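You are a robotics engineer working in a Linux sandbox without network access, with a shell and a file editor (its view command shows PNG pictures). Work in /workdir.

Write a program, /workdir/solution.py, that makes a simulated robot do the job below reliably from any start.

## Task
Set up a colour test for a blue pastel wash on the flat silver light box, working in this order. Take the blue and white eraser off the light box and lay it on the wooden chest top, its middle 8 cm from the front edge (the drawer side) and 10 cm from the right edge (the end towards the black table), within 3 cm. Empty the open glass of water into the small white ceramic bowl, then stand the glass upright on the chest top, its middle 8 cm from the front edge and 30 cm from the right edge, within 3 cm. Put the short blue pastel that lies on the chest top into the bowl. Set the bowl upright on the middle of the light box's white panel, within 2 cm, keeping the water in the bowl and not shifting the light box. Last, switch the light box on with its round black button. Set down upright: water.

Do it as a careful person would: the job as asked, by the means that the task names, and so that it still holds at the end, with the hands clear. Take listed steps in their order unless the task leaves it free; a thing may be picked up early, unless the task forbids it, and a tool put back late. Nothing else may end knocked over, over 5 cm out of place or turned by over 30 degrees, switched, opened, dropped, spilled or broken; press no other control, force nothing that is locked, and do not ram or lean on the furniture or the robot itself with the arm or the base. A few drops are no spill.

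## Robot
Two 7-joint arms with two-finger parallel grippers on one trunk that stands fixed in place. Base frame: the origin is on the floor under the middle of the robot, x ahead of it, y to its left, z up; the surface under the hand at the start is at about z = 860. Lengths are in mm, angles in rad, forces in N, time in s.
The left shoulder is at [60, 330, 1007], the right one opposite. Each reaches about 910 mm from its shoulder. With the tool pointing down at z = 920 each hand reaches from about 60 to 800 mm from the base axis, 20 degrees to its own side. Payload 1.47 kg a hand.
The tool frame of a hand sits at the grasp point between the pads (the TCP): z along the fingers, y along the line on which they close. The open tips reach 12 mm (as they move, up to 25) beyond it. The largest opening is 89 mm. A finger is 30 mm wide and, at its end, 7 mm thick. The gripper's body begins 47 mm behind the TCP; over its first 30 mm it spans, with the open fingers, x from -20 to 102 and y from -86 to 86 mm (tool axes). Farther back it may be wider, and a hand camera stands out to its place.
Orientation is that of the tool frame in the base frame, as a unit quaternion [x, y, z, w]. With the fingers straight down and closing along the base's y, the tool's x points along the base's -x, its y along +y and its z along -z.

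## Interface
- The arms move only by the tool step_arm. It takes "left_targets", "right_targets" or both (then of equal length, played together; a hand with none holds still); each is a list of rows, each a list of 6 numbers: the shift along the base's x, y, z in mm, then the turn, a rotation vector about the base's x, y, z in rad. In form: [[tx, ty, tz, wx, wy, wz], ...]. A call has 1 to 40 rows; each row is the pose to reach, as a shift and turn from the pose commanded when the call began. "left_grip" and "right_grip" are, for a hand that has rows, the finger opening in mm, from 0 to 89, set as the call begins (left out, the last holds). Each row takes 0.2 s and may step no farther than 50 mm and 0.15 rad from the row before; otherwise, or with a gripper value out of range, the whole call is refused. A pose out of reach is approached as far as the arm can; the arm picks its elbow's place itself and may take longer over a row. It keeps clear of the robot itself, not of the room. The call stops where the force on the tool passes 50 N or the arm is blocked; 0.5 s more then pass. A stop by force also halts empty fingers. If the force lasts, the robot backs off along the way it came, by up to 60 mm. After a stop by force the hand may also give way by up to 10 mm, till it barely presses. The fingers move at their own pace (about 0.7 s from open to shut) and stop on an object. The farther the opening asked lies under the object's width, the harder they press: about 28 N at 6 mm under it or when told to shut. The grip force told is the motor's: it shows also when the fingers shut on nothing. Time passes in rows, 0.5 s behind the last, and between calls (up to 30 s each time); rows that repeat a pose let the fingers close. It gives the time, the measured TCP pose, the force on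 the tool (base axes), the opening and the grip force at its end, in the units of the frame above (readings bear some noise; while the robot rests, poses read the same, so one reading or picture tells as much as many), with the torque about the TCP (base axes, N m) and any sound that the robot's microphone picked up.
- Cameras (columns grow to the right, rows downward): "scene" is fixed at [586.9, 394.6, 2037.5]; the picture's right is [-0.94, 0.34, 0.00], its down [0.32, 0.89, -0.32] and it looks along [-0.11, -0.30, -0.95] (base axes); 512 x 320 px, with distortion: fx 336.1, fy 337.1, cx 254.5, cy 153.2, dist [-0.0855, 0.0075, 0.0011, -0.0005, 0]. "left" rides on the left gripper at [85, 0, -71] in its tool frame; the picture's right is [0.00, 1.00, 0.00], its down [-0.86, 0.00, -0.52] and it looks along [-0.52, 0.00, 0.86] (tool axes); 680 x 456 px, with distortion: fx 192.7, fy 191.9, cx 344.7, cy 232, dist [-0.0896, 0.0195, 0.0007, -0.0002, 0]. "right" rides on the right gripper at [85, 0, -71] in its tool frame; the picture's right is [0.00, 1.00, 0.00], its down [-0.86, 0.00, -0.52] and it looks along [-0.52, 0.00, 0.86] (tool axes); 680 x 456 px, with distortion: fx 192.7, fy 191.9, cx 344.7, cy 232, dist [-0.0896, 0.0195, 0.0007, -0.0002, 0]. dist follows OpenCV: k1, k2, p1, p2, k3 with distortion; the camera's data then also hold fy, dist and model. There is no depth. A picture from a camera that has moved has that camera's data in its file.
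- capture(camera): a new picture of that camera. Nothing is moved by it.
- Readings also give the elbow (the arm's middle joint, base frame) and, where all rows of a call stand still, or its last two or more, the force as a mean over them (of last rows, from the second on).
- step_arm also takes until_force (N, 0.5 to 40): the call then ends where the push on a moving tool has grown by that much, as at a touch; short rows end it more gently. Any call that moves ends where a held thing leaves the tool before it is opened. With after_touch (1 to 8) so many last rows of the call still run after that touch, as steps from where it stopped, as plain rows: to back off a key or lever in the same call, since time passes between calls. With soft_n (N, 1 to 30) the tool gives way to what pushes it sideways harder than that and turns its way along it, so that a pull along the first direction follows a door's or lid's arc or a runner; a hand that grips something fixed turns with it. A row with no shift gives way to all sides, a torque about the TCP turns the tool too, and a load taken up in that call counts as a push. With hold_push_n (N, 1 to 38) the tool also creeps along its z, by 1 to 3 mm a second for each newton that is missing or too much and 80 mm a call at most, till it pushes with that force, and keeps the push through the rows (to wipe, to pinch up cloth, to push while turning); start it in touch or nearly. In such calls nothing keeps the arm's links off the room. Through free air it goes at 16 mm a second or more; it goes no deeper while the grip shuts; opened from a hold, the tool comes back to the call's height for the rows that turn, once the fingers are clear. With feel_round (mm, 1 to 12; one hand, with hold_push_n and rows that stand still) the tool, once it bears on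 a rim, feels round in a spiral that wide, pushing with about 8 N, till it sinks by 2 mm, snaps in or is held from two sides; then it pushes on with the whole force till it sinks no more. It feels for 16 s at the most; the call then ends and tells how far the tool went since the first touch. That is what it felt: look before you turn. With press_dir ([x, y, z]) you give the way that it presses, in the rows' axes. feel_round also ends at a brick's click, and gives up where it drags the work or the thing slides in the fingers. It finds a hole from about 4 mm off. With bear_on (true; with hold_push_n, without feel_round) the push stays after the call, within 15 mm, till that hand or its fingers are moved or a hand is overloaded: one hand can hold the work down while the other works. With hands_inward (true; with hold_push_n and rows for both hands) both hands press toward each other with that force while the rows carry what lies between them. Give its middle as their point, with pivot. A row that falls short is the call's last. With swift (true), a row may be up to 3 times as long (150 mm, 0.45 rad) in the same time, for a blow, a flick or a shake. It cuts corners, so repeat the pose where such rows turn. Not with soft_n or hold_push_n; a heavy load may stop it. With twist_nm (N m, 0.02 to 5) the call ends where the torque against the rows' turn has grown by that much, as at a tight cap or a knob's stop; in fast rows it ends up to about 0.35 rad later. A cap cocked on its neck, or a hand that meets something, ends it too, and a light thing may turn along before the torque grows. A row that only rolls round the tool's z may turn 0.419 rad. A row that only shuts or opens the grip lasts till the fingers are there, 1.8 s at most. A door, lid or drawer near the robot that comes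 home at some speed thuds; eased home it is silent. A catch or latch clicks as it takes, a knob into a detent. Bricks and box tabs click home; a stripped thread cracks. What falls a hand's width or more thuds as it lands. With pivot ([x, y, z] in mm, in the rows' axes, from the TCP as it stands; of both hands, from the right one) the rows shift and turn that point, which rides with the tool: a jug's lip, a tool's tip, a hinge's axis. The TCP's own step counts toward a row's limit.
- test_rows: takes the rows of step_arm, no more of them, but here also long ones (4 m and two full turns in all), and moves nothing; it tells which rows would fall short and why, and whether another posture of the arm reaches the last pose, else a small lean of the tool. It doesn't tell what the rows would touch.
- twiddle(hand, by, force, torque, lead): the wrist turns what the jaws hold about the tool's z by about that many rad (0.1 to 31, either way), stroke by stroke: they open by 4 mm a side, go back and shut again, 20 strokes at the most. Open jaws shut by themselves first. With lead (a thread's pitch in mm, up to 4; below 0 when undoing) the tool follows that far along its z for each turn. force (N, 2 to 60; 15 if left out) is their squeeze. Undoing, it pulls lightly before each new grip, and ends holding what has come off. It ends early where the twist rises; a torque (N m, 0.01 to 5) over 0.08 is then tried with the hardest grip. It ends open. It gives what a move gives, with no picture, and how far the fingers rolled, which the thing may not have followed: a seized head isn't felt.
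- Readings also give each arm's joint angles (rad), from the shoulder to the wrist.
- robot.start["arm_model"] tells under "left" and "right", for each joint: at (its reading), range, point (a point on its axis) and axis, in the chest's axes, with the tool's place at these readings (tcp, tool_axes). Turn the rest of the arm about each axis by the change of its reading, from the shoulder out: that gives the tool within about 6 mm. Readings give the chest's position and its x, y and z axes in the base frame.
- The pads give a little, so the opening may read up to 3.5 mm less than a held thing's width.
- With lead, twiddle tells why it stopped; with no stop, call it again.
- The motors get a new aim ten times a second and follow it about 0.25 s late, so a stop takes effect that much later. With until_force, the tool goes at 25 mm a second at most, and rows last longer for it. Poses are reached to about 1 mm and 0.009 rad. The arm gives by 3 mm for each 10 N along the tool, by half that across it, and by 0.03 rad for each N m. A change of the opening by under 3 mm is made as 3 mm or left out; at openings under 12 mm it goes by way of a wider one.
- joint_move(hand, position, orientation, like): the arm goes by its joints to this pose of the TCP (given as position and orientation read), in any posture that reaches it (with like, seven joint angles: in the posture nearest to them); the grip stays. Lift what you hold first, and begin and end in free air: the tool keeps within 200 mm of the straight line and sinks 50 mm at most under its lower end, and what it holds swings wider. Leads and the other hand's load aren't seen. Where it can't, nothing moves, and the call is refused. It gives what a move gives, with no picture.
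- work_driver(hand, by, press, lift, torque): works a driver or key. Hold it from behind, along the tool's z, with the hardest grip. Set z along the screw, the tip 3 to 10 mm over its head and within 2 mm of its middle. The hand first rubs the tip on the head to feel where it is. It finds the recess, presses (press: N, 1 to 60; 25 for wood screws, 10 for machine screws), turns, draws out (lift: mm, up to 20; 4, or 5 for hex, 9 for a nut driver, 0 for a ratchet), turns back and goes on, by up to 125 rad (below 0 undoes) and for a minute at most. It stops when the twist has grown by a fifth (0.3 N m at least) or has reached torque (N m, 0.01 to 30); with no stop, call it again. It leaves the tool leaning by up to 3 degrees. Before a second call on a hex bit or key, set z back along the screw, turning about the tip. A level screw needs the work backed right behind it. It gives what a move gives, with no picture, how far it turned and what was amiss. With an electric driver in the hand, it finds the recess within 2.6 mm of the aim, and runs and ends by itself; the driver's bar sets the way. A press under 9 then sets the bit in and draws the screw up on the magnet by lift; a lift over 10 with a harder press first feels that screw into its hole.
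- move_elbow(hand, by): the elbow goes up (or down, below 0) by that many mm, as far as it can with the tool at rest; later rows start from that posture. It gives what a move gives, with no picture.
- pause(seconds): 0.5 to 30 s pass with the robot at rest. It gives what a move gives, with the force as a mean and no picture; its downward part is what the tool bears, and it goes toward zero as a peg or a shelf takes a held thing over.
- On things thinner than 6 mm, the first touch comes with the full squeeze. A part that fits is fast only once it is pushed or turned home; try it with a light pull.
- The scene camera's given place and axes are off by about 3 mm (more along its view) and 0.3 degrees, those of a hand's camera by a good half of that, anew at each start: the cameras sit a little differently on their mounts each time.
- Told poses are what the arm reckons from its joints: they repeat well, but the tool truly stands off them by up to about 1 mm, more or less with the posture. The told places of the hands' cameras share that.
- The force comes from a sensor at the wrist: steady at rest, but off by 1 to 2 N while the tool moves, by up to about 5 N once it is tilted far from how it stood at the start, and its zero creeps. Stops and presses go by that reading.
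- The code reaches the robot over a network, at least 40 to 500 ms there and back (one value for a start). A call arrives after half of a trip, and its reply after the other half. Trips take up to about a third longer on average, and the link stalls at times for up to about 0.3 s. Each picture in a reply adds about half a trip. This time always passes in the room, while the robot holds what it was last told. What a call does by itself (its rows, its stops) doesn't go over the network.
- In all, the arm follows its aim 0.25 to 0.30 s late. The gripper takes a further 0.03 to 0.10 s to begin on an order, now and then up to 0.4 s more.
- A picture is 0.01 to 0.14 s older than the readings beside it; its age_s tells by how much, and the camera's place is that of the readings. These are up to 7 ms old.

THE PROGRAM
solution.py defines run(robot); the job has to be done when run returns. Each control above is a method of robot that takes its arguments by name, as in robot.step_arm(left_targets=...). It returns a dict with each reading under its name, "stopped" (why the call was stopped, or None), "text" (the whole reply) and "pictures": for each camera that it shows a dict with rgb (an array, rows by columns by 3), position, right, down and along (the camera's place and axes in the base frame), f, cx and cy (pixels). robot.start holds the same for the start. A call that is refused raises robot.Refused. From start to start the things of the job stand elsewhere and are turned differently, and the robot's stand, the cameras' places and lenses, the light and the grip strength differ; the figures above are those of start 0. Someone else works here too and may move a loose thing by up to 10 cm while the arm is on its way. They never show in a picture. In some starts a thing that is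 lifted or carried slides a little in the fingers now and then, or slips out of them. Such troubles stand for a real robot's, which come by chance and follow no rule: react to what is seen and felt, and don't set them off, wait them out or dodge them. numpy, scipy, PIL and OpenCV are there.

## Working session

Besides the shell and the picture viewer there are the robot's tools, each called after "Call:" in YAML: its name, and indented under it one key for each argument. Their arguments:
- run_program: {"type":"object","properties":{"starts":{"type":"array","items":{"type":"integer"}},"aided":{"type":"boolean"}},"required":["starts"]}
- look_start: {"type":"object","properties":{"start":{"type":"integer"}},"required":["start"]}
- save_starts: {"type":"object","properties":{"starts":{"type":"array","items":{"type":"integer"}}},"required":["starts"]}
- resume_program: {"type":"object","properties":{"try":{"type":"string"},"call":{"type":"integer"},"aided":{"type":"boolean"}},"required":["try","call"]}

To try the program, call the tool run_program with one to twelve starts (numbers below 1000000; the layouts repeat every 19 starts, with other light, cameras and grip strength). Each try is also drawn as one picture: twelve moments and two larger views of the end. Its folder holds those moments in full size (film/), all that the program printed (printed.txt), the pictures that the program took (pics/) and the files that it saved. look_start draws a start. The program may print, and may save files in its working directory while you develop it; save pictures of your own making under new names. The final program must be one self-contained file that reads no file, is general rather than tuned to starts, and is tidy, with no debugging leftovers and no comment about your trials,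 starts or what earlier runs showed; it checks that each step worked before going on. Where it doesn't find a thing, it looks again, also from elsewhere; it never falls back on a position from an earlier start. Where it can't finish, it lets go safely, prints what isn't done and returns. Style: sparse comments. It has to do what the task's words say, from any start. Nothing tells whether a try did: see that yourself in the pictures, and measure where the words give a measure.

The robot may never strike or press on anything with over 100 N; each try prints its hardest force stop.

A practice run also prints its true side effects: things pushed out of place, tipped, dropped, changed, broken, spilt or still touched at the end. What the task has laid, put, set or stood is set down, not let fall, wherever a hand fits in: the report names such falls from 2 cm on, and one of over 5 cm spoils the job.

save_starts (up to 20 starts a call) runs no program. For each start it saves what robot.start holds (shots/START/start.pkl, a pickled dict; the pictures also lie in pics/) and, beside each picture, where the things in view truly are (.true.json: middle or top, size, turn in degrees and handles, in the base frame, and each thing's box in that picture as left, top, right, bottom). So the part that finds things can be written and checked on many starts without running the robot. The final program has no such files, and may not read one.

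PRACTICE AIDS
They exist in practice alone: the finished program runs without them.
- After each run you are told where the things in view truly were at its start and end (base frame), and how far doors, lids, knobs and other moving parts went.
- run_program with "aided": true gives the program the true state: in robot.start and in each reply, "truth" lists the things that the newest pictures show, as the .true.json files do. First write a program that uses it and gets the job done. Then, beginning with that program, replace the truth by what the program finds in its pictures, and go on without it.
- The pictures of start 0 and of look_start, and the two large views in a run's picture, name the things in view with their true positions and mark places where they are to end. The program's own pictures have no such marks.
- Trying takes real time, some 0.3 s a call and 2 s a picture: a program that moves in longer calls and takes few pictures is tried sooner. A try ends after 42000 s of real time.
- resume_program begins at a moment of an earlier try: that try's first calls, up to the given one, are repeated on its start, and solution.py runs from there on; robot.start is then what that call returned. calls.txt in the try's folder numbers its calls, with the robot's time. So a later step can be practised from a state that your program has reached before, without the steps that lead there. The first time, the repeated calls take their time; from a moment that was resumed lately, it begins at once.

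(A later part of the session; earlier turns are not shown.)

```bash
cd /workdir; sed -n 1,420p solution.py
```

```text
"""Colour test for a blue pastel wash: eraser off, water and pastel into the bowl, bowl on, light on.

Lengths are in mm, angles in rad. Poses are 4 x 4 matrices in the base frame.
"""
from collections import Counter, namedtuple
from contextlib import suppress
from itertools import product

import cv2
import numpy as np
from scipy.ndimage import binary_fill_holes, distance_transform_edt
from scipy.spatial.transform import Rotation, Slerp

TOP = 860.0
BOX_SIZE, BOX_HEIGHT = np.array([320.0, 420.0]), 22.0
GLASS_RADIUS, GLASS_HEIGHT = 37.0, 100.0
BOWL_RADIUS, BOWL_HEIGHT, BOWL_FLOOR, BOWL_FLARE = 59.0, 46.0, 7.0, 0.3
SIZE = {"eraser": (62.0, 22.0, 12.0), "pastel": (29.0, 13.5, 13.0)}
# Balls that cover a thing: their radius and their heights above its foot.
BULK = {"bowl": (64, 23), "glass": (41, 20, 50, 80), "eraser": (35, 6), "pastel": (18, 6)}
FROM_EDGES = {"eraser": (80.0, 100.0), "glass": (80.0, 300.0)}
PANEL_MIDDLE = (9.0, 0.0, 0.0)
WITHIN = {"eraser": 23.0, "glass": 23.0, "pastel": 42.0, "bowl": 13.0}
ROOM_FOR = {"eraser": {"pastel": 75.0, "bowl": 105.0}, "glass": {"pastel": 115.0, "bowl": 125.0}}
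WIDE_OPEN, STANDOFF, CARRY_HEIGHT = 89.0, 70.0, 46.0
READY_TILT, POUR_TILT, POUR_PACE = np.radians(40), np.radians(106), 0.072
# Rounds of viewpoints, measured from the chest top's front and right edges.
STATIONS = (((60, 400), (265, 300), (70, 130)), ((200, 110), (130, 260), (330, 440)), ((20, 270), (190, 470), (330, 220)))
CAMERA = (85.0, 0.0, -71.0)
UP = np.array([0.0, 0.0, 1.0])

Plan = namedtuple("Plan", "cost arm path joints choice")
Grip = namedtuple("Grip", "name arm pose joints hold width")
Pour = namedtuple("Pour", "azimuth lip sweep short high low")
Step = namedtuple("Step", "words needs holds act")
Post = namedtuple("Post", "x y radius top bore", defaults=[-1000.0])


class Trouble(Exception):
    """An attempt at a step has to be given up."""


# ---------------------------------------------------------------- geometry

def shift(*xyz):
    pose = np.eye(4)
    pose[:3, 3] = np.hstack(xyz)
    return pose


def turn(axis, angle):
    i, j = {"x": (1, 2), "y": (2, 0), "z": (0, 1)}[axis]
    pose = np.eye(4)
    pose[i, i] = pose[j, j] = np.cos(angle)
    pose[j, i], pose[i, j] = np.sin(angle), -np.sin(angle)
    return pose


def place(pose):
    return pose[..., :3, 3]


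def yaw_of(pose):
    return np.arctan2(pose[1, 0], pose[0, 0])


def facing(tool):
    """The azimuth towards which the fingers lean."""
    return np.arctan2(tool[1, 2], tool[0, 2])


def apply(pose, points):
    return np.asarray(points, float) @ np.swapaxes(pose[..., :3, :3], -1, -2) + place(pose)[..., None, :]


def apart(a, b):
    return np.linalg.norm(place(a)[:2] - place(b)[:2])


def raised(pose, by):
    return shift(0, 0, by) @ pose


def at_least(pose, z):
    return raised(pose, max(0.0, z - pose[2, 3]))


def wrap(angle):
    return (angle + np.pi) % (2 * np.pi) - np.pi


def compass(count):
    return np.arange(count) * 2 * np.pi / count


def ring(radius, z, count):
    return np.c_[radius * np.cos(compass(count)), radius * np.sin(compass(count)), np.full(count, z)]


def pointing(azimuth, lean, roll=0.0):
    """Fingers down and leaning towards the azimuth; unrolled, the camera is on that side."""
    return turn("z", azimuth) @ turn("y", -lean) @ turn("x", np.pi) @ turn("z", roll)


def resample(poses, at):
    knots = np.arange(len(poses))
    out = np.tile(np.eye(4), (len(at), 1, 1))
    out[:, :3, :3] = Slerp(knots, Rotation.from_matrix(poses[:, :3, :3]))(at).as_matrix()
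    out[:, :3, 3] = np.transpose([np.interp(at, knots, column) for column in place(poses).T])
    return out


def lengths(poses, step, angle):
    """Way gone at each pose, counted in steps of that shift or turn."""
    turns = Rotation.from_matrix(poses[:, :3, :3])
    parts = np.maximum(np.linalg.norm(np.diff(place(poses), axis=0), axis=1) / step,
                       (turns[1:] * turns[:-1].inv()).magnitude() / angle)
    return np.r_[0, np.cumsum(parts + 1e-6)]


def alike(a, b, step, angle):
    return lengths(np.array([a, b]), step, angle)[-1] < 1


def through(*poses):
    poses = np.array(poses)
    counts = np.ceil(np.diff(lengths(poses, 20, 0.14))).astype(int)
    return resample(poses, np.hstack([0] + [k + np.arange(1, n + 1) / n for k, n in enumerate(counts)]))


# ---------------------------------------------------------------- arms

def tip_reach(opening):
    """How far the finger tips stand beyond the TCP; the linkage swings them out as they shut."""
    return np.sqrt(55.0 ** 2 - (opening / 2 - 8.2) ** 2) - 29.3


def finger_balls(opening):
    y, z = opening / 2, tip_reach(opening)
    one = [(x, y + 3.5, z - 3.5, 3.5) for x in (-11.5, 0, 11.5)]
    one += [(x, y + 6, z - back, 7) for x in (-9, 9) for back in (17, 32)]
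    return np.vstack([one, np.multiply(one, (1, -1, 1, 1))])


def body_balls(opening):
    y, z = opening / 2, tip_reach(opening)
    side = [(0, y + 18, z - 55, 13), (0, y + 32, z - 78, 11), (0, 31, -69, 24), (0, 22, -100, 31)]
    middle = [(0, 0, -69, 23), (0, 0, -135, 42), (0, 0, -175, 45), (0, 0, -215, 47), (0, 0, -255, 52),
              (-42, 0, -101, 27), (92, 0, -82, 21), (62, 0, -108, 12)]
    return np.vstack([side, np.multiply(side, (1, -1, 1, 1)), middle])


class Arm:
    """One arm's kinematics and moves. `state` holds the robot's latest readings."""

    def __init__(self, robot, side, state):
        self.robot, self.side, self.state = robot, side, state
        model = robot.start["arm_model"][side]
        trunk = shift(robot.start["chest position"])
        trunk[:3, :3] = np.transpose(robot.start["chest axes"])
        self.zero, self.limits = np.array(model["at"]), np.array(model["range"])
        self.points = apply(trunk, model["point"])
        self.axes = np.array(model["axis"]) @ trunk[:3, :3].T
        self.tool = shift(model["tcp"])
        self.tool[:3, :3] = np.transpose(model["tool_axes"])
        self.tool = trunk @ self.tool
        self.shoulder = self.points[0]
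        # The elbow is neither folded nor stretched, and the wrist stays off its straight, singular posture.
        self.limits[3], self.limits[5] = (0.55, 2.9), (0.22, 2.7)
        self.home = shift(self.shoulder + (230, 30 if side == "left" else -70, 280)) @ pointing(0, 0.4)
        self.rest = np.array([self.bearing(self.home) * self.axes[0][2], -0.9, 0, 2.0, 0, 1.7, 0])

    def read(self, name):
        return np.array(self.state[f"{self.side}_{name}"], float)

    @property
    def pose(self):
        pose = shift(self.read("position"))
        pose[:3, :3] = Rotation.from_quat(self.read("orientation")).as_matrix()
        return pose

    @property
    def joints(self):
        return self.read("joint angles")

    @property
    def opening(self):
        return float(self.read("gripper_width"))

    def bearing(self, pose):
        x, y, _ = place(pose) - self.shoulder
        return np.arctan2(y, x)

    def chain(self, joints):
        """Tool poses, joint places and joint axes for a batch of postures."""
        frame = np.tile(np.eye(4), (len(joints), 1, 1))
        link, points, axes = frame.copy(), [], []
        for point, axis, angle in zip(self.points, self.axes, (joints - self.zero).T):
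            points.append(frame[:, :3, :3] @ point + place(frame))
            axes.append(frame[:, :3, :3] @ axis)
            link[:, :3, :3] = Rotation.from_rotvec(angle[:, None] * axis).as_matrix()
            link[:, :3, 3] = point - link[:, :3, :3] @ point
            frame = frame @ link
        return frame @ self.tool, np.stack(points, 1), np.stack(axes, 1)

    def follow(self, joints, paths):
        """Postures and joint places along a batch of paths, by least joint motion as the robot does it."""
        joints = np.tile(joints, (len(paths), 1))
        postures, places, misses = [], [], []
        for goal in paths.swapaxes(0, 1):
            for _ in range(3):
                tool, points, axes = self.chain(joints)
                error = np.c_[(place(goal) - place(tool)) / 1000,
                              Rotation.from_matrix(goal[:, :3, :3] @ tool[:, :3, :3].swapaxes(1, 2)).as_rotvec()]
                rates = np.dstack([np.cross(axes, place(tool)[:, None] - points) / 1000, axes])
                square = rates.swapaxes(1, 2) @ rates + 1e-5 * np.eye(6)
                joints = joints + np.clip((rates @ np.linalg.solve(square, error[..., None]))[..., 0], -0.3, 0.3)
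            postures.append(joints)
            places.append(points)
            misses.append(np.linalg.norm(error, axis=1))
        return np.stack(postures, 1), np.stack(places, 1), np.max(misses, axis=0)

    @staticmethod
    def link_balls(places):
        shoulder, elbow, wrist = places[..., 0, :], places[..., 3, :], places[..., 5, :]
        centres = [wrist + (elbow - wrist) * part for part in (0, 0.2, 0.4, 0.6, 0.8, 1)]
        centres += [elbow + (shoulder - elbow) * part for part in (0.33, 0.67, 1)]
        return np.stack(centres, -2), np.array([72, 60, 60, 65, 85, 105, 85, 70, 70.0])

    def balls(self):
        """The whole arm as it stands, as balls (x, y, z, radius)."""
        knuckles = [(0, side * (self.opening / 2 + 13), tip_reach(self.opening) - 44, 13) for side in (-1, 1)]
        hand = np.vstack([finger_balls(self.opening), body_balls(self.opening), knuckles]) + (0, 0, 0, 2)
        centres, radii = self.link_balls(self.chain(self.joints[None])[1][0])
        return np.vstack([np.c_[apply(self.pose, hand[:, :3]), hand[:, 3]], np.c_[centres, radii]])

    def swing(self, start, end):
        """A free way between two poses that winds the wrist in the direction it has room for."""
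        leans, twists = [], []
        for pose in (start, end):
            axis = np.cross(-UP, pose[:3, 2])
            lean = axis * np.arccos(np.clip(-pose[2, 2], -1, 1)) / max(np.linalg.norm(axis), 1e-9)
            twist = yaw_of(Rotation.from_rotvec(-lean).as_matrix() @ pose[:3, :3])
            leans.append(lean)
            twists.append(self.bearing(pose) + wrap(twist - self.bearing(pose)))
        way = []
        for part in np.linspace(0, 1, 5):
            pose = shift(place(start) + part * (place(end) - place(start)))
            pose[:3, :3] = Rotation.from_rotvec(leans[0] + part * (leans[1] - leans[0])).as_matrix()
            way.append(pose @ pointing(twists[0] + part * (twists[1] - twists[0]), 0))
        return way

    def send(self, rows, grip=None, **options):
        """Plays rows; returns why they were cut short, or None."""
        options[f"{self.side}_targets"] = np.asarray(rows, float).tolist()
        if grip is not None:
            options[f"{self.side}_grip"] = float(np.clip(grip, 0, WIDE_OPEN))
        reply = self.robot.step_arm(**options)
        self.state.update(reply)
        return reply["stopped"] or ("out of reach" if "out of reach" in reply["text"] else None)

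    def rows_to(self, poses):
        now = self.pose
        return np.c_[place(poses) - place(now), Rotation.from_matrix(poses[:, :3, :3] @ now[:3, :3].T).as_rotvec()]

    def play(self, poses, step=35.0, angle=0.11, **options):
        """Goes through the poses with a soft start and end; returns why it was cut short, or None."""
        poses = np.array([self.pose, *poses])
        gone = lengths(poses, step, angle)
        calls = int(np.ceil(gone[-1] / 36))
        count = int(np.ceil(gone[-1] / calls)) + 3
        pace = np.minimum(np.minimum(np.arange(1, count + 1), np.arange(count, 0, -1)), 4)
        for call in range(calls):
            at = np.interp((call + np.cumsum(pace) / pace.sum()) * gone[-1] / calls, gone, np.arange(len(poses)))
            stop = self.send(self.rows_to(resample(poses, at)), **options)
            if stop:
                return stop
        return None

    def feel(self, way, force, step=2.0):
        """Goes straight on until it touches something; returns why it stopped, or None."""
        count = int(np.clip(np.ceil(np.linalg.norm(way) / step), 1, 40))
        return self.send(np.outer(np.arange(1, count + 1) / count, np.r_[way, 0, 0, 0]), until_force=force)

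    def unwind(self):
        """Goes home by its joints, into the rest posture."""
        self.state.update(self.robot.joint_move(
            hand=self.side, position=place(self.home).tolist(), like=self.rest.tolist(),
            orientation=Rotation.from_matrix(self.home[:3, :3]).as_quat().tolist()))

    def grip(self, opening):
        self.send(np.zeros((3, 6)), grip=opening)
        return self.opening

    def load(self, seconds=1.0):
        self.state.update(self.robot.pause(seconds=seconds))
        return -self.read("mean force")[2]

    def can_follow(self, path):
        picks = np.unique(np.linspace(0, len(path) - 1, 24).round().astype(int))
        reply = self.robot.test_rows(**{f"{self.side}_targets": self.rows_to(path[picks]).tolist()})
        return "fall short" not in reply["text"]


# ---------------------------------------------------------------- planning

def cheapest(plans):
    return sorted(plans, key=lambda plan: plan.cost)


class Room:
    """What is known of the things' poses, and how far a move keeps from them."""

    def __init__(self, arms):
        self.arms, self.things, self.bystanders = arms, {}, []
        self.chest_size = None

    def on_chest(self, depth, width):
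        """Pose on the chest top, measured from its front and right edges."""
        return self.things["chest"] @ shift(depth, width, 0)

    @property
    def middle(self):
        return self.on_chest(*self.chest_size / 2)

    def other(self, arm):
        return self.arms[arm is self.arms[0]]

    def floor(self, points):
        """Height of what lies under each point: the light box, the chest top, or 0 beside the chest."""
        def over(pose, size):
            return (abs(apply(np.linalg.inv(pose), points)[..., :2]) < size / 2).all(-1)

        return TOP * over(self.middle, self.chest_size) + BOX_HEIGHT * over(self.things["box"], BOX_SIZE)

    def moving_with(self, name):
        """The thing's name and that of what lies in it."""
        filled = name == "bowl" and {"bowl", "pastel"} <= self.things.keys()
        return [name] + ["pastel"] * int(filled and apart(self.things["bowl"], self.things["pastel"]) < WITHIN["pastel"])

    def move(self, name, pose):
        for rider in self.moving_with(name)[1:]:
            self.things[rider] = shift(place(pose) - place(self.things[name])) @ self.things[rider]
        self.things[name] = pose

    def posts(self, ignore=()):
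        """Everything that stands about, as upright cylinders."""
        shapes = {"glass": [(0, GLASS_RADIUS, GLASS_HEIGHT)], "bowl": [(0, BOWL_RADIUS + 1, BOWL_HEIGHT, 45)],
                  "eraser": [(x, 14, 12) for x in (-20, 0, 20)], "pastel": [(x, 8, 13) for x in (-7, 7)]}
        posts = list(self.bystanders)
        for name in shapes.keys() & self.things.keys() - set(ignore):
            for along, radius, height, *bore in shapes[name]:
                x, y, z = place(self.things[name] @ shift(along, 0, height))
                posts.append(Post(x, y, radius, z, *bore))
        return posts

    def gaps(self, centres, radii, ignore=()):
        """For each obstacle, the gap to the nearest of the balls."""
        def outside(aside, above):
            far = np.hypot(np.maximum(aside, 0), np.maximum(above, 0))
            return far + np.minimum(np.maximum(aside, above), 0)

        x, y, z = np.moveaxis(centres, -1, 0)
        for post in self.posts(ignore):
            off = np.hypot(x - post.x, y - post.y)
            yield (outside(np.maximum(off - post.radius, post.bore - off), z - post.top) - radii).min(-1)
        if "box" in self.things and "box" not in ignore:
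            local = apply(np.linalg.inv(self.things["box"]), centres)
            yield (outside((np.abs(local[..., :2]) - BOX_SIZE / 2).max(-1), local[..., 2]) - radii).min(-1)

    def hides(self, name, tool):
        """Whether something stands between a small thing and the camera of a hand at that pose."""
        line = np.linspace(place(self.things[name]) + 7 * UP, place(tool @ shift(CAMERA)), 40)
        return name in SIZE and any(gap < 0 for gap in self.gaps(line, 4, [*SIZE, "box"]))

    def surround_gaps(self, arm, centres, radii):
        """Gaps to the other hand, the top, the walls behind and left of the chest, and the table on its right."""
        for centre, radius in zip(apply(self.other(arm).pose, [(0, 0, -10), (25, 0, -110)]), (40, 85)):
            yield (np.linalg.norm(centres - centre, axis=-1) - radius - radii).min(-1)
        yield (centres[..., 2] - TOP - radii).min(-1)
        if "chest" in self.things:
            depth, width, _ = np.moveaxis(apply(np.linalg.inv(self.things["chest"]), centres), -1, 0)
            yield (self.chest_size[0] - depth - radii).min(-1)
            yield (self.chest_size[1] + 45 - width - radii).min(-1)
            yield (np.maximum(width + 190, 130 - depth) - radii).min(-1)

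    def rank(self, arm, options, opening, joints=None, load=None, ignore=(), unwind=False):
        """The feasible ones of the options (extra cost, path, choice) as plans, best first."""
        longest = max(len(path) for _, path, _ in options)
        paths = np.array([path[np.minimum(np.arange(longest), len(path) - 1)] for _, path, _ in options])
        postures, places, miss = arm.follow(arm.joints if joints is None else joints, paths)
        if unwind:
            tools, points, _ = arm.chain(np.linspace(postures[:, -1], arm.rest, 16, axis=1).reshape(-1, 7))
            paths, places = np.hstack([paths, tools.reshape(-1, 16, 4, 4)]), np.hstack([places, points.reshape(-1, 16, 7, 3)])
        slack = np.minimum(postures - arm.limits[:, 0], arm.limits[:, 1] - postures)
        fine = (miss < 0.004) & (slack.min(1) > np.minimum(slack[:, 0] - 0.05, 0)).all(1)
        cost = np.array([extra for extra, _, _ in options]) + (np.clip(1 - slack.min(1) / 0.4, 0, 2) ** 2).sum(1)
        cost += 0.02 * np.linalg.norm(np.diff(postures, axis=1), axis=2).sum(1)
        kept = np.flatnonzero(fine)
        if not len(kept):
            return []

        body = body_balls(opening)
        front = np.vstack([finger_balls(opening)] + ([] if load is None else [load]))
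        links, link_radii = arm.link_balls(places[kept])
        centres, radii = np.concatenate([apply(paths[kept], body[:, :3]), links], 2), np.r_[body[:, 3], link_radii]
        gaps = np.array([*self.gaps(centres, radii, ignore), *self.surround_gaps(arm, centres, radii),
                         *self.gaps(apply(paths[kept], front[:, :3]), front[:, 3], ignore)])
        clear = (gaps.min(2) > np.minimum(gaps[:, :, 0] - 1, 2)).all(0)
        close = np.clip(1 - gaps / 25, 0, 2) ** 2
        cost[kept] += (2 * close.max(2) + 2 * close.mean(2)).sum(0)
        return cheapest(Plan(cost[k], arm, options[k][1], postures[k, -1], options[k][2]) for k in kept[clear])



# ---------------------------------------------------------------- pictures

def warmth(rgb):
    return np.log((rgb[..., 0] + 8) / (rgb[..., 2] + 8))
```

View /tmp/a.png

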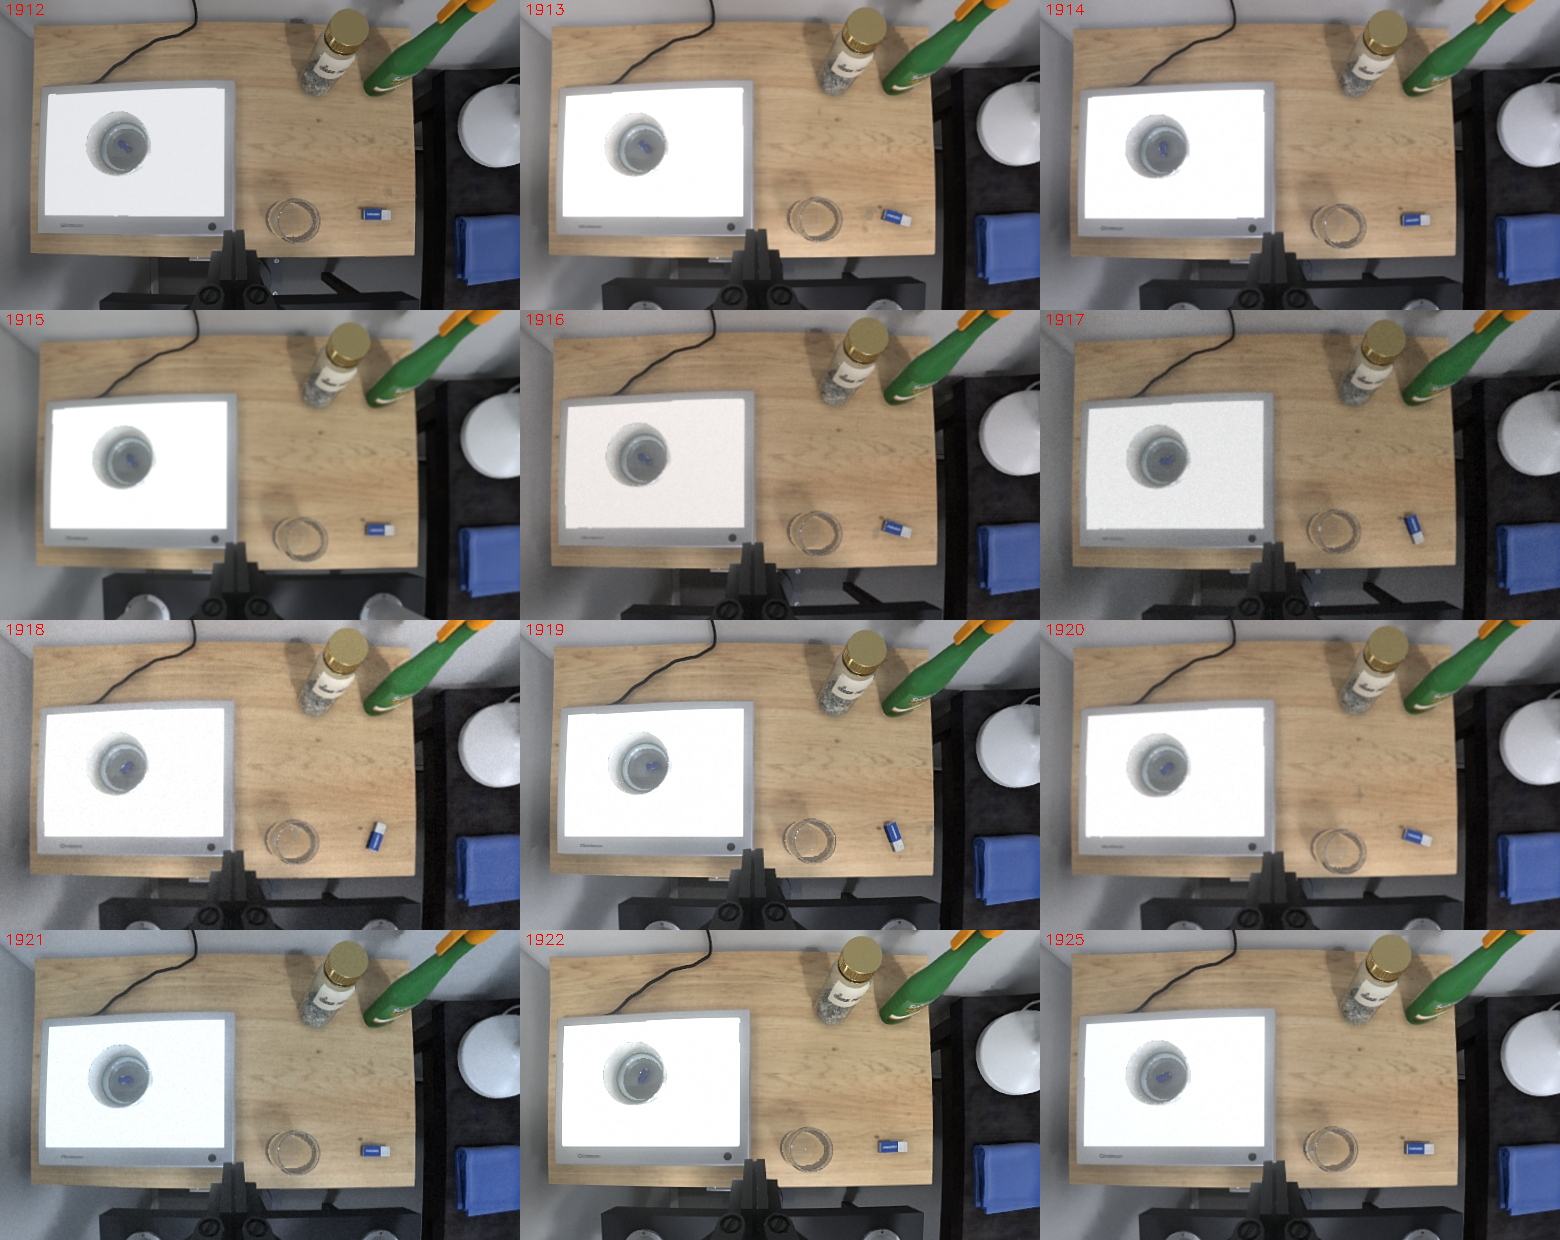

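```bash
cd /workdir; sed -n 420,800p solution.py
```

```text
def excess(rgb, channel):
    """How far one colour channel stands above the other two."""
    return np.log((rgb[..., channel] + 15) / (np.delete(rgb, channel, -1).max(-1) + 15))


def median(values):
    values = values[np.isfinite(values)]
    return np.median(values) if len(values) else np.nan


def best(matches, least):
    """The pose of the best of the matches (score, pose), or None if its score is too low."""
    score, pose = max(matches, key=lambda match: match[0], default=(least, None))
    return pose if score > least else None


def blur(image, sigma):
    size = 2 * int(2 * sigma + 0.5) + 1
    return cv2.GaussianBlur(image.astype(np.float32), (size, size), sigma)


def blobs(mask):
    """The cells of each connected part of a mask, largest first."""
    count, labels, stats, _ = cv2.connectedComponentsWithStats(mask.astype(np.uint8))
    order = sorted(range(1, count), key=lambda label: -stats[label, cv2.CC_STAT_AREA])
    return [np.argwhere(labels == label) for label in order[:12]]


def morph(mask, operation, size):
    shape = cv2.getStructuringElement(cv2.MORPH_ELLIPSE, (size, size))
    return cv2.morphologyEx(mask.astype(np.uint8), operation, shape) > 0


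def white_balance(picture):
    """Gains that make the gripper's housing, at the foot of a hand camera's picture, grey."""
    rows, columns, _ = picture["rgb"].shape
    white = np.median(picture["rgb"][-rows // 8:, 3 * columns // 8:5 * columns // 8], axis=(0, 1)) + 1
    return white.mean() / white


class Grid:
    """Square cells on the plane z = 0 of a frame, round its origin."""

    def __init__(self, frame, half, step):
        self.frame, self.step = frame, step
        self.middle = np.ceil(np.broadcast_to(half, 2) / step).astype(int)
        self.points = self.at(np.moveaxis(np.indices(2 * self.middle + 1), 0, -1))

    def at(self, cells):
        return ((cells - self.middle) * self.step) @ self.frame[:3, :2].T + place(self.frame)

    def peak(self, values):
        return self.frame @ shift((np.unravel_index(values.argmax(), values.shape) - self.middle) * self.step, 0)


class View:
    """A hand camera's picture, white-balanced. Where the robot is in the way it is NaN."""

    def __init__(self, picture, gains, balls):
        self.eye = np.array(picture["position"], float)
        self.axes = np.array([picture[name] for name in ("right", "down", "along")], float)
        self.focal, self.centre = np.array([picture["f"], picture["fy"]]), np.array([picture["cx"], picture["cy"]])
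        self.lens = np.array(picture["dist"], float)
        self.rgb = (picture["rgb"] * gains).astype(np.float32)
        rows, columns, _ = self.rgb.shape
        self.rgb[int(0.79 * rows):] = np.nan

        pixels = np.moveaxis(np.indices((rows // 2, columns // 2))[::-1], 0, -1) * 2 + 0.5
        rays = cv2.undistortPoints(((pixels - self.centre) / self.focal).reshape(-1, 1, 2), np.eye(3), self.lens)
        rays = np.c_[rays[:, 0], np.ones(len(rays))] @ self.axes
        rays /= np.linalg.norm(rays, axis=1, keepdims=True)
        offsets = balls[:, :3] - self.eye
        tangent = (offsets ** 2).sum(1) - balls[:, 3] ** 2
        hidden = (rays @ offsets[tangent > 0].T > np.sqrt(tangent[tangent > 0])).any(1)
        self.rgb[cv2.resize(hidden.reshape(pixels.shape[:2]).astype(np.uint8), (columns, rows)) > 0] = np.nan

    def colours(self, points):
        """The picture at a rows x columns x 3 array of points."""
        local = (points - self.eye) @ self.axes.T
        x, y = np.moveaxis(np.clip(local[..., :2] / np.maximum(local[..., 2:], 1e-3), -4, 4), -1, 0)
        k1, k2, p1, p2, k3 = self.lens
        r2 = x * x + y * y
        gain = 1 + r2 * (k1 + r2 * (k2 + r2 * k3))
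        bent = np.dstack([x * gain + 2 * p1 * x * y + p2 * (r2 + 2 * x * x),
                          y * gain + 2 * p2 * x * y + p1 * (r2 + 2 * y * y)])
        pixels = (bent * self.focal + self.centre).astype(np.float32)
        return cv2.remap(self.rgb, pixels, None, cv2.INTER_LINEAR, borderValue=[np.nan] * 3)

    def edges(self, grid):
        """Edge directions as doubled angles, from 0 to 1 long by their contrast."""
        light = blur(np.log(self.colours(grid.points) + 20), 0.8)
        slope = np.gradient(light, axis=0) + 1j * np.gradient(light, axis=1)
        doubled, energy = (slope ** 2).mean(-1), blur((abs(slope) ** 2).mean(-1), 1)
        crest = cv2.dilate(np.nan_to_num(energy), np.ones((3, 3)))
        return (blur(doubled.real, 1) + 1j * blur(doubled.imag, 1)) / (crest + 0.006 ** 2)


def share(views, points, measure):
    """Mean of a measure of colour over the views that show each point; 0 where none does."""
    colours = np.array([view.colours(points) for view in views])
    seen = np.isfinite(colours[..., 0])
    return np.where(seen, measure(colours), 0).sum(0) / np.maximum(seen.sum(0), 1)


def ring_scores(views, grid, radius, height):
    """For each cell, how well a circle above it runs along edges in the views."""
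    half = int(radius / grid.step) + 2
    i, j = np.indices((2 * half + 1,) * 2) - half
    band = np.maximum(1 - abs(np.hypot(i, j) - radius / grid.step), 0)
    band /= band.sum()
    across = band * np.exp(2j * np.arctan2(j, i))

    def summed(image, kernel):
        return cv2.filter2D(image.astype(np.float32), -1, kernel)[half:-half, half:-half]

    wider = Grid(grid.frame @ shift(0, 0, height), (grid.middle + half - 0.5) * grid.step, grid.step)
    edges = np.array([view.edges(wider) for view in views])
    total, seen = np.nansum(edges, axis=0), summed(np.isfinite(edges).sum(0), band)
    return (summed(total.real, across.real) + summed(total.imag, across.imag)) / np.maximum(seen, 0.7 * len(views))


def fit_rings(views, grid, rings, allowed=True):
    """Score and pose of the best match of circles (radius, height) on one axis."""
    scores = blur(np.mean([ring_scores(views, grid, *circle) for circle in rings], axis=0), 2 / grid.step) * allowed
    return scores.max(), grid.peak(scores)


def rectangle(grid, cells):
    """Middle pose and size of the rectangle round the cells, its x axis as near to the base's as can be."""
    points = grid.at(cells)
    frame = turn("z", wrap(4 * np.radians(cv2.minAreaRect(points[:, :2].astype(np.float32))[2])) / 4)
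    local = points @ frame[:3, :3]
    return frame @ shift((local.min(0) + local.max(0)) / 2), np.ptp(local, axis=0)[:2]


def snap(views, middle, size, lines, reach=9):
    """Shifts a rectangle a little, so that the lines at these distances along its x and its y lie on edges."""
    grid, tries = Grid(middle, size / 2 + reach + 6, 1.0), np.arange(-reach, reach + 1)
    edges = sum(np.nan_to_num(view.edges(grid).real) for view in views)
    return middle @ shift([tries[profile[centre + tries[:, None] + distances].sum(1).argmax()]
                           for profile, centre, distances in zip((edges.sum(1), -edges.sum(0)), grid.middle, lines)], 0)


# ---------------------------------------------------------------- finding things

RINGS = {"glass": ((33.5, 99), (37.5, 89), (36, 20)), "bowl": ((58.5, 45),), "jar": ((29, 131),)}
LEAST_SCORE = {"glass": 0.25, "bowl": 0.35, "jar": 0.33}
BLUE_AREA = {"eraser": (470, 1400), "pastel": (130, 470)}
# Edges of the light box's frame and panel, from its middle along its x and its y.
BOX_LINES = ((-158, -120, 138, 158), (-208, -188, 188, 208))


def find_chest(views):
    """Pose of the wooden top's front right corner and the top's depth and width, or None."""
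    grid = Grid(shift(550, 0, TOP), (550, 850), 2.5)
    wood = share(views, grid.points, lambda rgb: (warmth(rgb) > 0.2) & (rgb[..., 0] > 65)) > 0.55
    for cells in blobs(morph(morph(wood, cv2.MORPH_OPEN, 3), cv2.MORPH_CLOSE, 13))[:1]:
        middle, size = rectangle(grid, cells)
        if (size > BOX_SIZE).all():
            half = np.round(size / 2).astype(int)
            near, far = (snap(views, middle, size, corner[:, None]) @ shift(corner, 0) for corner in (-half, half))
            return near, place(np.linalg.inv(near) @ far)[:2]
    return None


def find_box(views, room):
    """Poses of the light box's top, x pointing away from the button's side, and of its button, or None."""
    grid = Grid(raised(room.middle, BOX_HEIGHT), room.chest_size / 2 - 5, 2.0)
    grey = morph(share(views, grid.points, lambda rgb: warmth(rgb) < 0.16) > 0.5, cv2.MORPH_OPEN, 13)
    inset = 70.0
    core = blobs(distance_transform_edt(np.pad(binary_fill_holes(grey), 1))[1:-1, 1:-1] * grid.step > inset)
    if not core:
        return None
    box, size = rectangle(grid, core[0])
    # Near an edge of the top, the box's grey can run into that of the room and seem too large.
    surplus = np.sort(size) + 2 * inset - BOX_SIZE
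    if surplus.min() < -25 or surplus.max() > 50:
        return None
    box = box @ turn("z", np.pi / 2 * (size[0] > size[1]))

    top = Grid(raised(box, 2), BOX_SIZE / 2 - 5, 1.0)
    light = share(views, top.points, lambda rgb: np.log(rgb.max(-1) + 20))
    border = (abs(apply(np.linalg.inv(box), top.points)[..., :2]) > BOX_SIZE / 2 - 35).any(-1)
    dark = (blur(light, 9) - blur(light, 3.5)) * (border & morph(light > 0, cv2.MORPH_ERODE, 25))
    if dark.max() < 0.2:
        return None
    button = top.peak(dark)
    box = box @ turn("z", np.pi * ((place(button) - place(box)) @ box[:3, 0] > 0))
    return snap(views, box, BOX_SIZE, BOX_LINES, int(max(15 + surplus.max() / 2, 9))), button


def find_bystanders(views, room):
    """The closed jar and the green sprayer, as posts."""
    grid = Grid(room.middle, room.chest_size / 2, 2.0)
    posts = []
    jar = best([fit_rings(views, grid, RINGS["jar"])], LEAST_SCORE["jar"])
    if jar is not None:
        posts.append(Post(*place(jar)[:2], 38, TOP + 132))
    green = blur(np.mean([share(views, grid.points + height * UP, lambda rgb: excess(rgb, 1) > 0.2)
                          for height in (15, 60, 110)], axis=0), 8)
    if green.max() > 0.5:
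        posts.append(Post(*place(grid.peak(green))[:2], 54, TOP + 226))
    return posts


def find_round(views, room, name, near, reach):
    """Pose of the glass's or the bowl's foot within reach of a pose, or None."""
    matches = []
    for level in (TOP, TOP + BOX_HEIGHT):
        grid = Grid(raised(near, level - near[2, 3]), reach, 1.0 if len(views) == 1 else 1.5)
        allowed = room.floor(grid.points) == level
        for post in room.posts(ignore=[name, "glass", *SIZE]):
            allowed &= np.linalg.norm(grid.points[..., :2] - (post.x, post.y), axis=-1) > post.radius + 20
        if name == "bowl":
            pale = share(views, grid.points + BOWL_HEIGHT * UP, lambda rgb: 0.25 - warmth(rgb))
            allowed &= blur(pale, 15 / grid.step) > 0
        if allowed.any():
            matches.append(fit_rings(views, grid, RINGS[name], allowed))
    rough = best(matches, 0.2)
    if name == "bowl" and rough is not None:
        # Seen at a slant, a small error in the camera's height shifts the rim; its known size sets that right.
        for by in range(-8, 9, 2):
            score, pose = fit_rings(views, Grid(raised(rough, by), 20, 1.0), RINGS[name])
            matches.append((score - 0.001 * by ** 2, raised(pose, -by)))
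    return best(matches, LEAST_SCORE[name])


def find_blue(views, room, name, near, reach):
    """Pose of the eraser's or the pastel's foot, x along it, within reach of a pose, or None."""
    height = SIZE[name][2]
    points = Grid(near, reach, 1.0).points
    floor = room.floor(points)
    points[..., 2] = floor + height / 2
    blue = (share(views, points, lambda rgb: excess(rgb, 2) > 0.22) >= 0.5) & (floor > 0)
    matches = []
    for cells in blobs(morph(morph(blue, cv2.MORPH_CLOSE, 5), cv2.MORPH_OPEN, 3)):
        patch = points[tuple(cells.T)]
        moments = cv2.moments(cv2.convexHull(patch[:, :2].astype(np.float32)))
        area = max(moments["m00"], 1)
        middle = np.array([moments["m10"] / area, moments["m01"] / area, np.median(patch[:, 2]) - height / 2])
        slant = (middle - views[0].eye)[:2] / (views[0].eye[2] - middle[2]) * (len(views) == 1)
        least, most = BLUE_AREA[name]
        if least < area / (1 + 0.35 * np.linalg.norm(slant)) < most:
            spread = np.array([[moments["mu20"], moments["mu11"]], [moments["mu11"], moments["mu02"]]]) / area
            x, y = np.linalg.eigh(spread - np.outer(slant, slant) * height ** 2 / 14)[1][:, 1]
            matches.append(shift(middle) @ turn("z", yaw_of(near) + wrap(2 * (np.arctan2(y, x) - yaw_of(near))) / 2))
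    if name == "pastel" and "eraser" in room.things:
        matches = [match for match in matches if apart(match, room.things["eraser"] @ shift(-12, 0, 0)) > 19]
    pose = min(matches, key=lambda match: apart(match, near), default=None)
    if name == "eraser" and pose is not None:
        ways = [pose @ turn("z", angle) @ shift(12, 0, 0) for angle in (0, np.pi)]
        return max(ways, key=lambda way: white_end(views, way @ shift(19, 0, height)))
    return pose


def find(views, room, name, near, reach):
    return (find_blue if name in SIZE else find_round)(views, room, name, near, reach)


def white_end(views, pose):
    """How well the three edges of the eraser's bare end show round a pose."""
    grid = Grid(pose, 20, 1.0)
    edges = np.nansum([view.edges(grid).real for view in views], axis=0)
    sides, ends = -edges[13:28].mean(0), edges[:, 13:28].mean(1)
    return sides[6:13].max() + sides[28:35].max() + min(ends[5:14].max(), ends[27:36].max())


def find_held(view, name, pose):
    """Where the glass or bowl is that the fingers should hold at a pose, its x the way they point, or None."""
    matches = []
    for drop in range(-8, 42, 2):
        grid = Grid(raised(pose, -drop), (10, 4), 1.0)
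        if name == "bowl":
            scores = ring_scores([view], grid, *RINGS[name][0])
        else:
            # From above the glass shows many circles; the rim is the one with none outside it.
            inner, rim, *outer = (ring_scores([view], grid, radius, 99) for radius in (31, 35, 41, 45, 49))
            scores = 0.3 * inner + 0.7 * (rim - np.maximum(np.max(outer, axis=0), 0.15))
        matches.append((scores.max(), grid.peak(scores)))
    return best(matches, 0.25)


def water_tint(view, bowl):
    """How much bluer the bowl is low down than high on its wall."""
    wall, bottom = (median(warmth(view.colours(apply(bowl, ring(radius, height, 60))[None])))
                    for radius, height in ((53, 34), (36, 14)))
    return wall - bottom


def glow(view, room):
    """How much brighter the light box's panel is than the wood."""
    panel = view.colours(Grid(room.things["box"], (110, 170), 5.0).points)
    top = view.colours(Grid(room.middle, room.chest_size / 2, 5.0).points)
    return np.log(median(panel) / median(top[warmth(top) > 0.2]))


# ---------------------------------------------------------------- grasps and routes

def grasps(name):
    """Ways to take a thing: (width, opening to come with, [(cost, tool pose in the thing's frame)])."""
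    if name == "glass":
        return [(2 * GLASS_RADIUS, WIDE_OPEN,
                 [(cost, turn("z", azimuth) @ shift(-1, 0, GLASS_HEIGHT - 21) @ pointing(0, lean))
                  for azimuth in compass(36) for cost, lean in ((0, 0.96), (0.8, 0.8), (2, 0.62))])]
    if name == "bowl":
        wall = shift(2.5 - BOWL_RADIUS, 0, BOWL_HEIGHT)
        return [(5.0, 26.0, [(0, turn("z", azimuth) @ wall @ pointing(0, BOWL_FLARE, roll) @ shift(0, 0, -2))
                             for azimuth in compass(24) for roll in (np.pi / 2, -np.pi / 2)])]
    length, breadth, _ = SIZE[name]
    ways = []
    for extra, width, azimuth, leans, cants in ((0, breadth, 0, (0, 0.2, -0.2, 0.4, -0.4, 0.6, -0.6), (0, 0.1, -0.1)),
                                                (1.5, length, np.pi / 2, (0, 0.2, -0.2, 0.35, -0.35), (0,))):
        for spare in (20, 13):
            holds = []
            for flip, lean, cant in product((0, np.pi), leans, cants):
                # Leaning fingers take the thing near their lowest corner, which all but touches the ground.
                off = 9 * np.sign(lean)
                lift = 1 + (15 - abs(off)) * abs(np.sin(lean)) + (width + spare + 10) / 2 * abs(np.sin(cant))
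                holds.append((extra + 3 * lean ** 2 + 15 * abs(cant) + (20 - spare) / 5,
                              shift(0, 0, lift) @ pointing(azimuth + flip, lean) @ turn("x", cant)
                              @ shift(off, 0, -tip_reach(width))))
            ways.append((width, width + spare, holds))
    return ways


def load_balls(name, hold):
    """The outline of a held thing as balls in the tool frame; the glass gets room to slide down."""
    if name == "glass":
        points, radius = np.vstack([ring(GLASS_RADIUS - 5, z, 12) for z in (-25, 5, 35, 65, 95)]), 5
    elif name == "bowl":
        points, radius = np.vstack([ring(BOWL_RADIUS - 4, 41, 24), ring(46, 18, 12), ring(32, 5, 12)]), 5
    else:
        length, breadth, height = SIZE[name]
        points, radius = [(x * (length - height) / 2, y * (breadth - height) / 2, height / 2)
                          for x in (-1, 0, 1) for y in (-1, 1)], height / 2
    return np.c_[apply(np.linalg.inv(hold), points), np.full(len(points), radius)]


def pouring(bowl, hold, style, tilts):
    """Tool poses that tip the glass over its lip, which moves in over the bowl and sinks as the glass tilts."""
    poses = []
    for tilt in tilts:
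        slope = np.tan(np.clip(tilt, 0.01, 1.57))
        short = max(16, style.short - style.high * slope)
        high = min(style.high, style.low + (BOWL_RADIUS - 10) / slope)
        poses.append(shift(place(bowl)) @ turn("z", style.azimuth + style.lip + style.sweep * tilt / POUR_TILT)
                     @ shift(-short, 0, BOWL_HEIGHT + high) @ turn("y", tilt)
                     @ shift(-GLASS_RADIUS, 0, -GLASS_HEIGHT) @ turn("z", -facing(hold) - style.lip) @ hold)
    return np.array(poses)


def way_to(arm, pose):
    """Poses that lead an empty hand above the things and down to a pose."""
    return [arm.pose, *arm.swing(at_least(arm.pose, TOP + 200), at_least(pose, TOP + 200)), pose]


def plan_retreat(room, arm):
    """Plans that lift the empty hand and draw it back, all or part of the way, to where the arm can unwind."""
    options = []
    for height, inward, count in product((290, 220, 150, 80), (110, 50, 0), (5, 4, 3, 2)):
        clear = shift(turn("z", arm.bearing(arm.pose))[:3, 0] * -inward) @ at_least(arm.pose, TOP + height)
        way = arm.swing(clear, arm.home)[:count]
        if way[-1][2, 3] > TOP + 310:
            options.append(((inward - height) / 500 - count / 4, through(arm.pose, *way), None))
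    return room.rank(arm, options, arm.opening, unwind=True)


def routes(room, grip, end, height):
    """Ways (cost, tool poses) to carry a thing level, at a height, to a tool pose; straight ones over the top are cheap."""
    first, last = np.array([grip.pose, end]) @ np.linalg.inv(grip.hold)
    ends = np.array([at_least(first, TOP + height), at_least(last, TOP + height)])
    middle = resample(ends, [0.5])[0]
    far = apart(first, last) > 60
    if far:
        middle[2, 3] = TOP + height
    for aside in (0, 45, -45, 100, -100, 150, -150) if far else (0,):
        via = shift(aside * np.cross(UP, place(last) - place(first)) / max(apart(first, last), 1)) @ middle
        overhang = place(np.linalg.inv(room.things["chest"]) @ np.array([via, last]))[:, :2].min() < 35
        yield abs(aside) / 400 + 2 * overhang, [pose @ grip.hold for pose in (first, ends[0], via, ends[1], last)]
```

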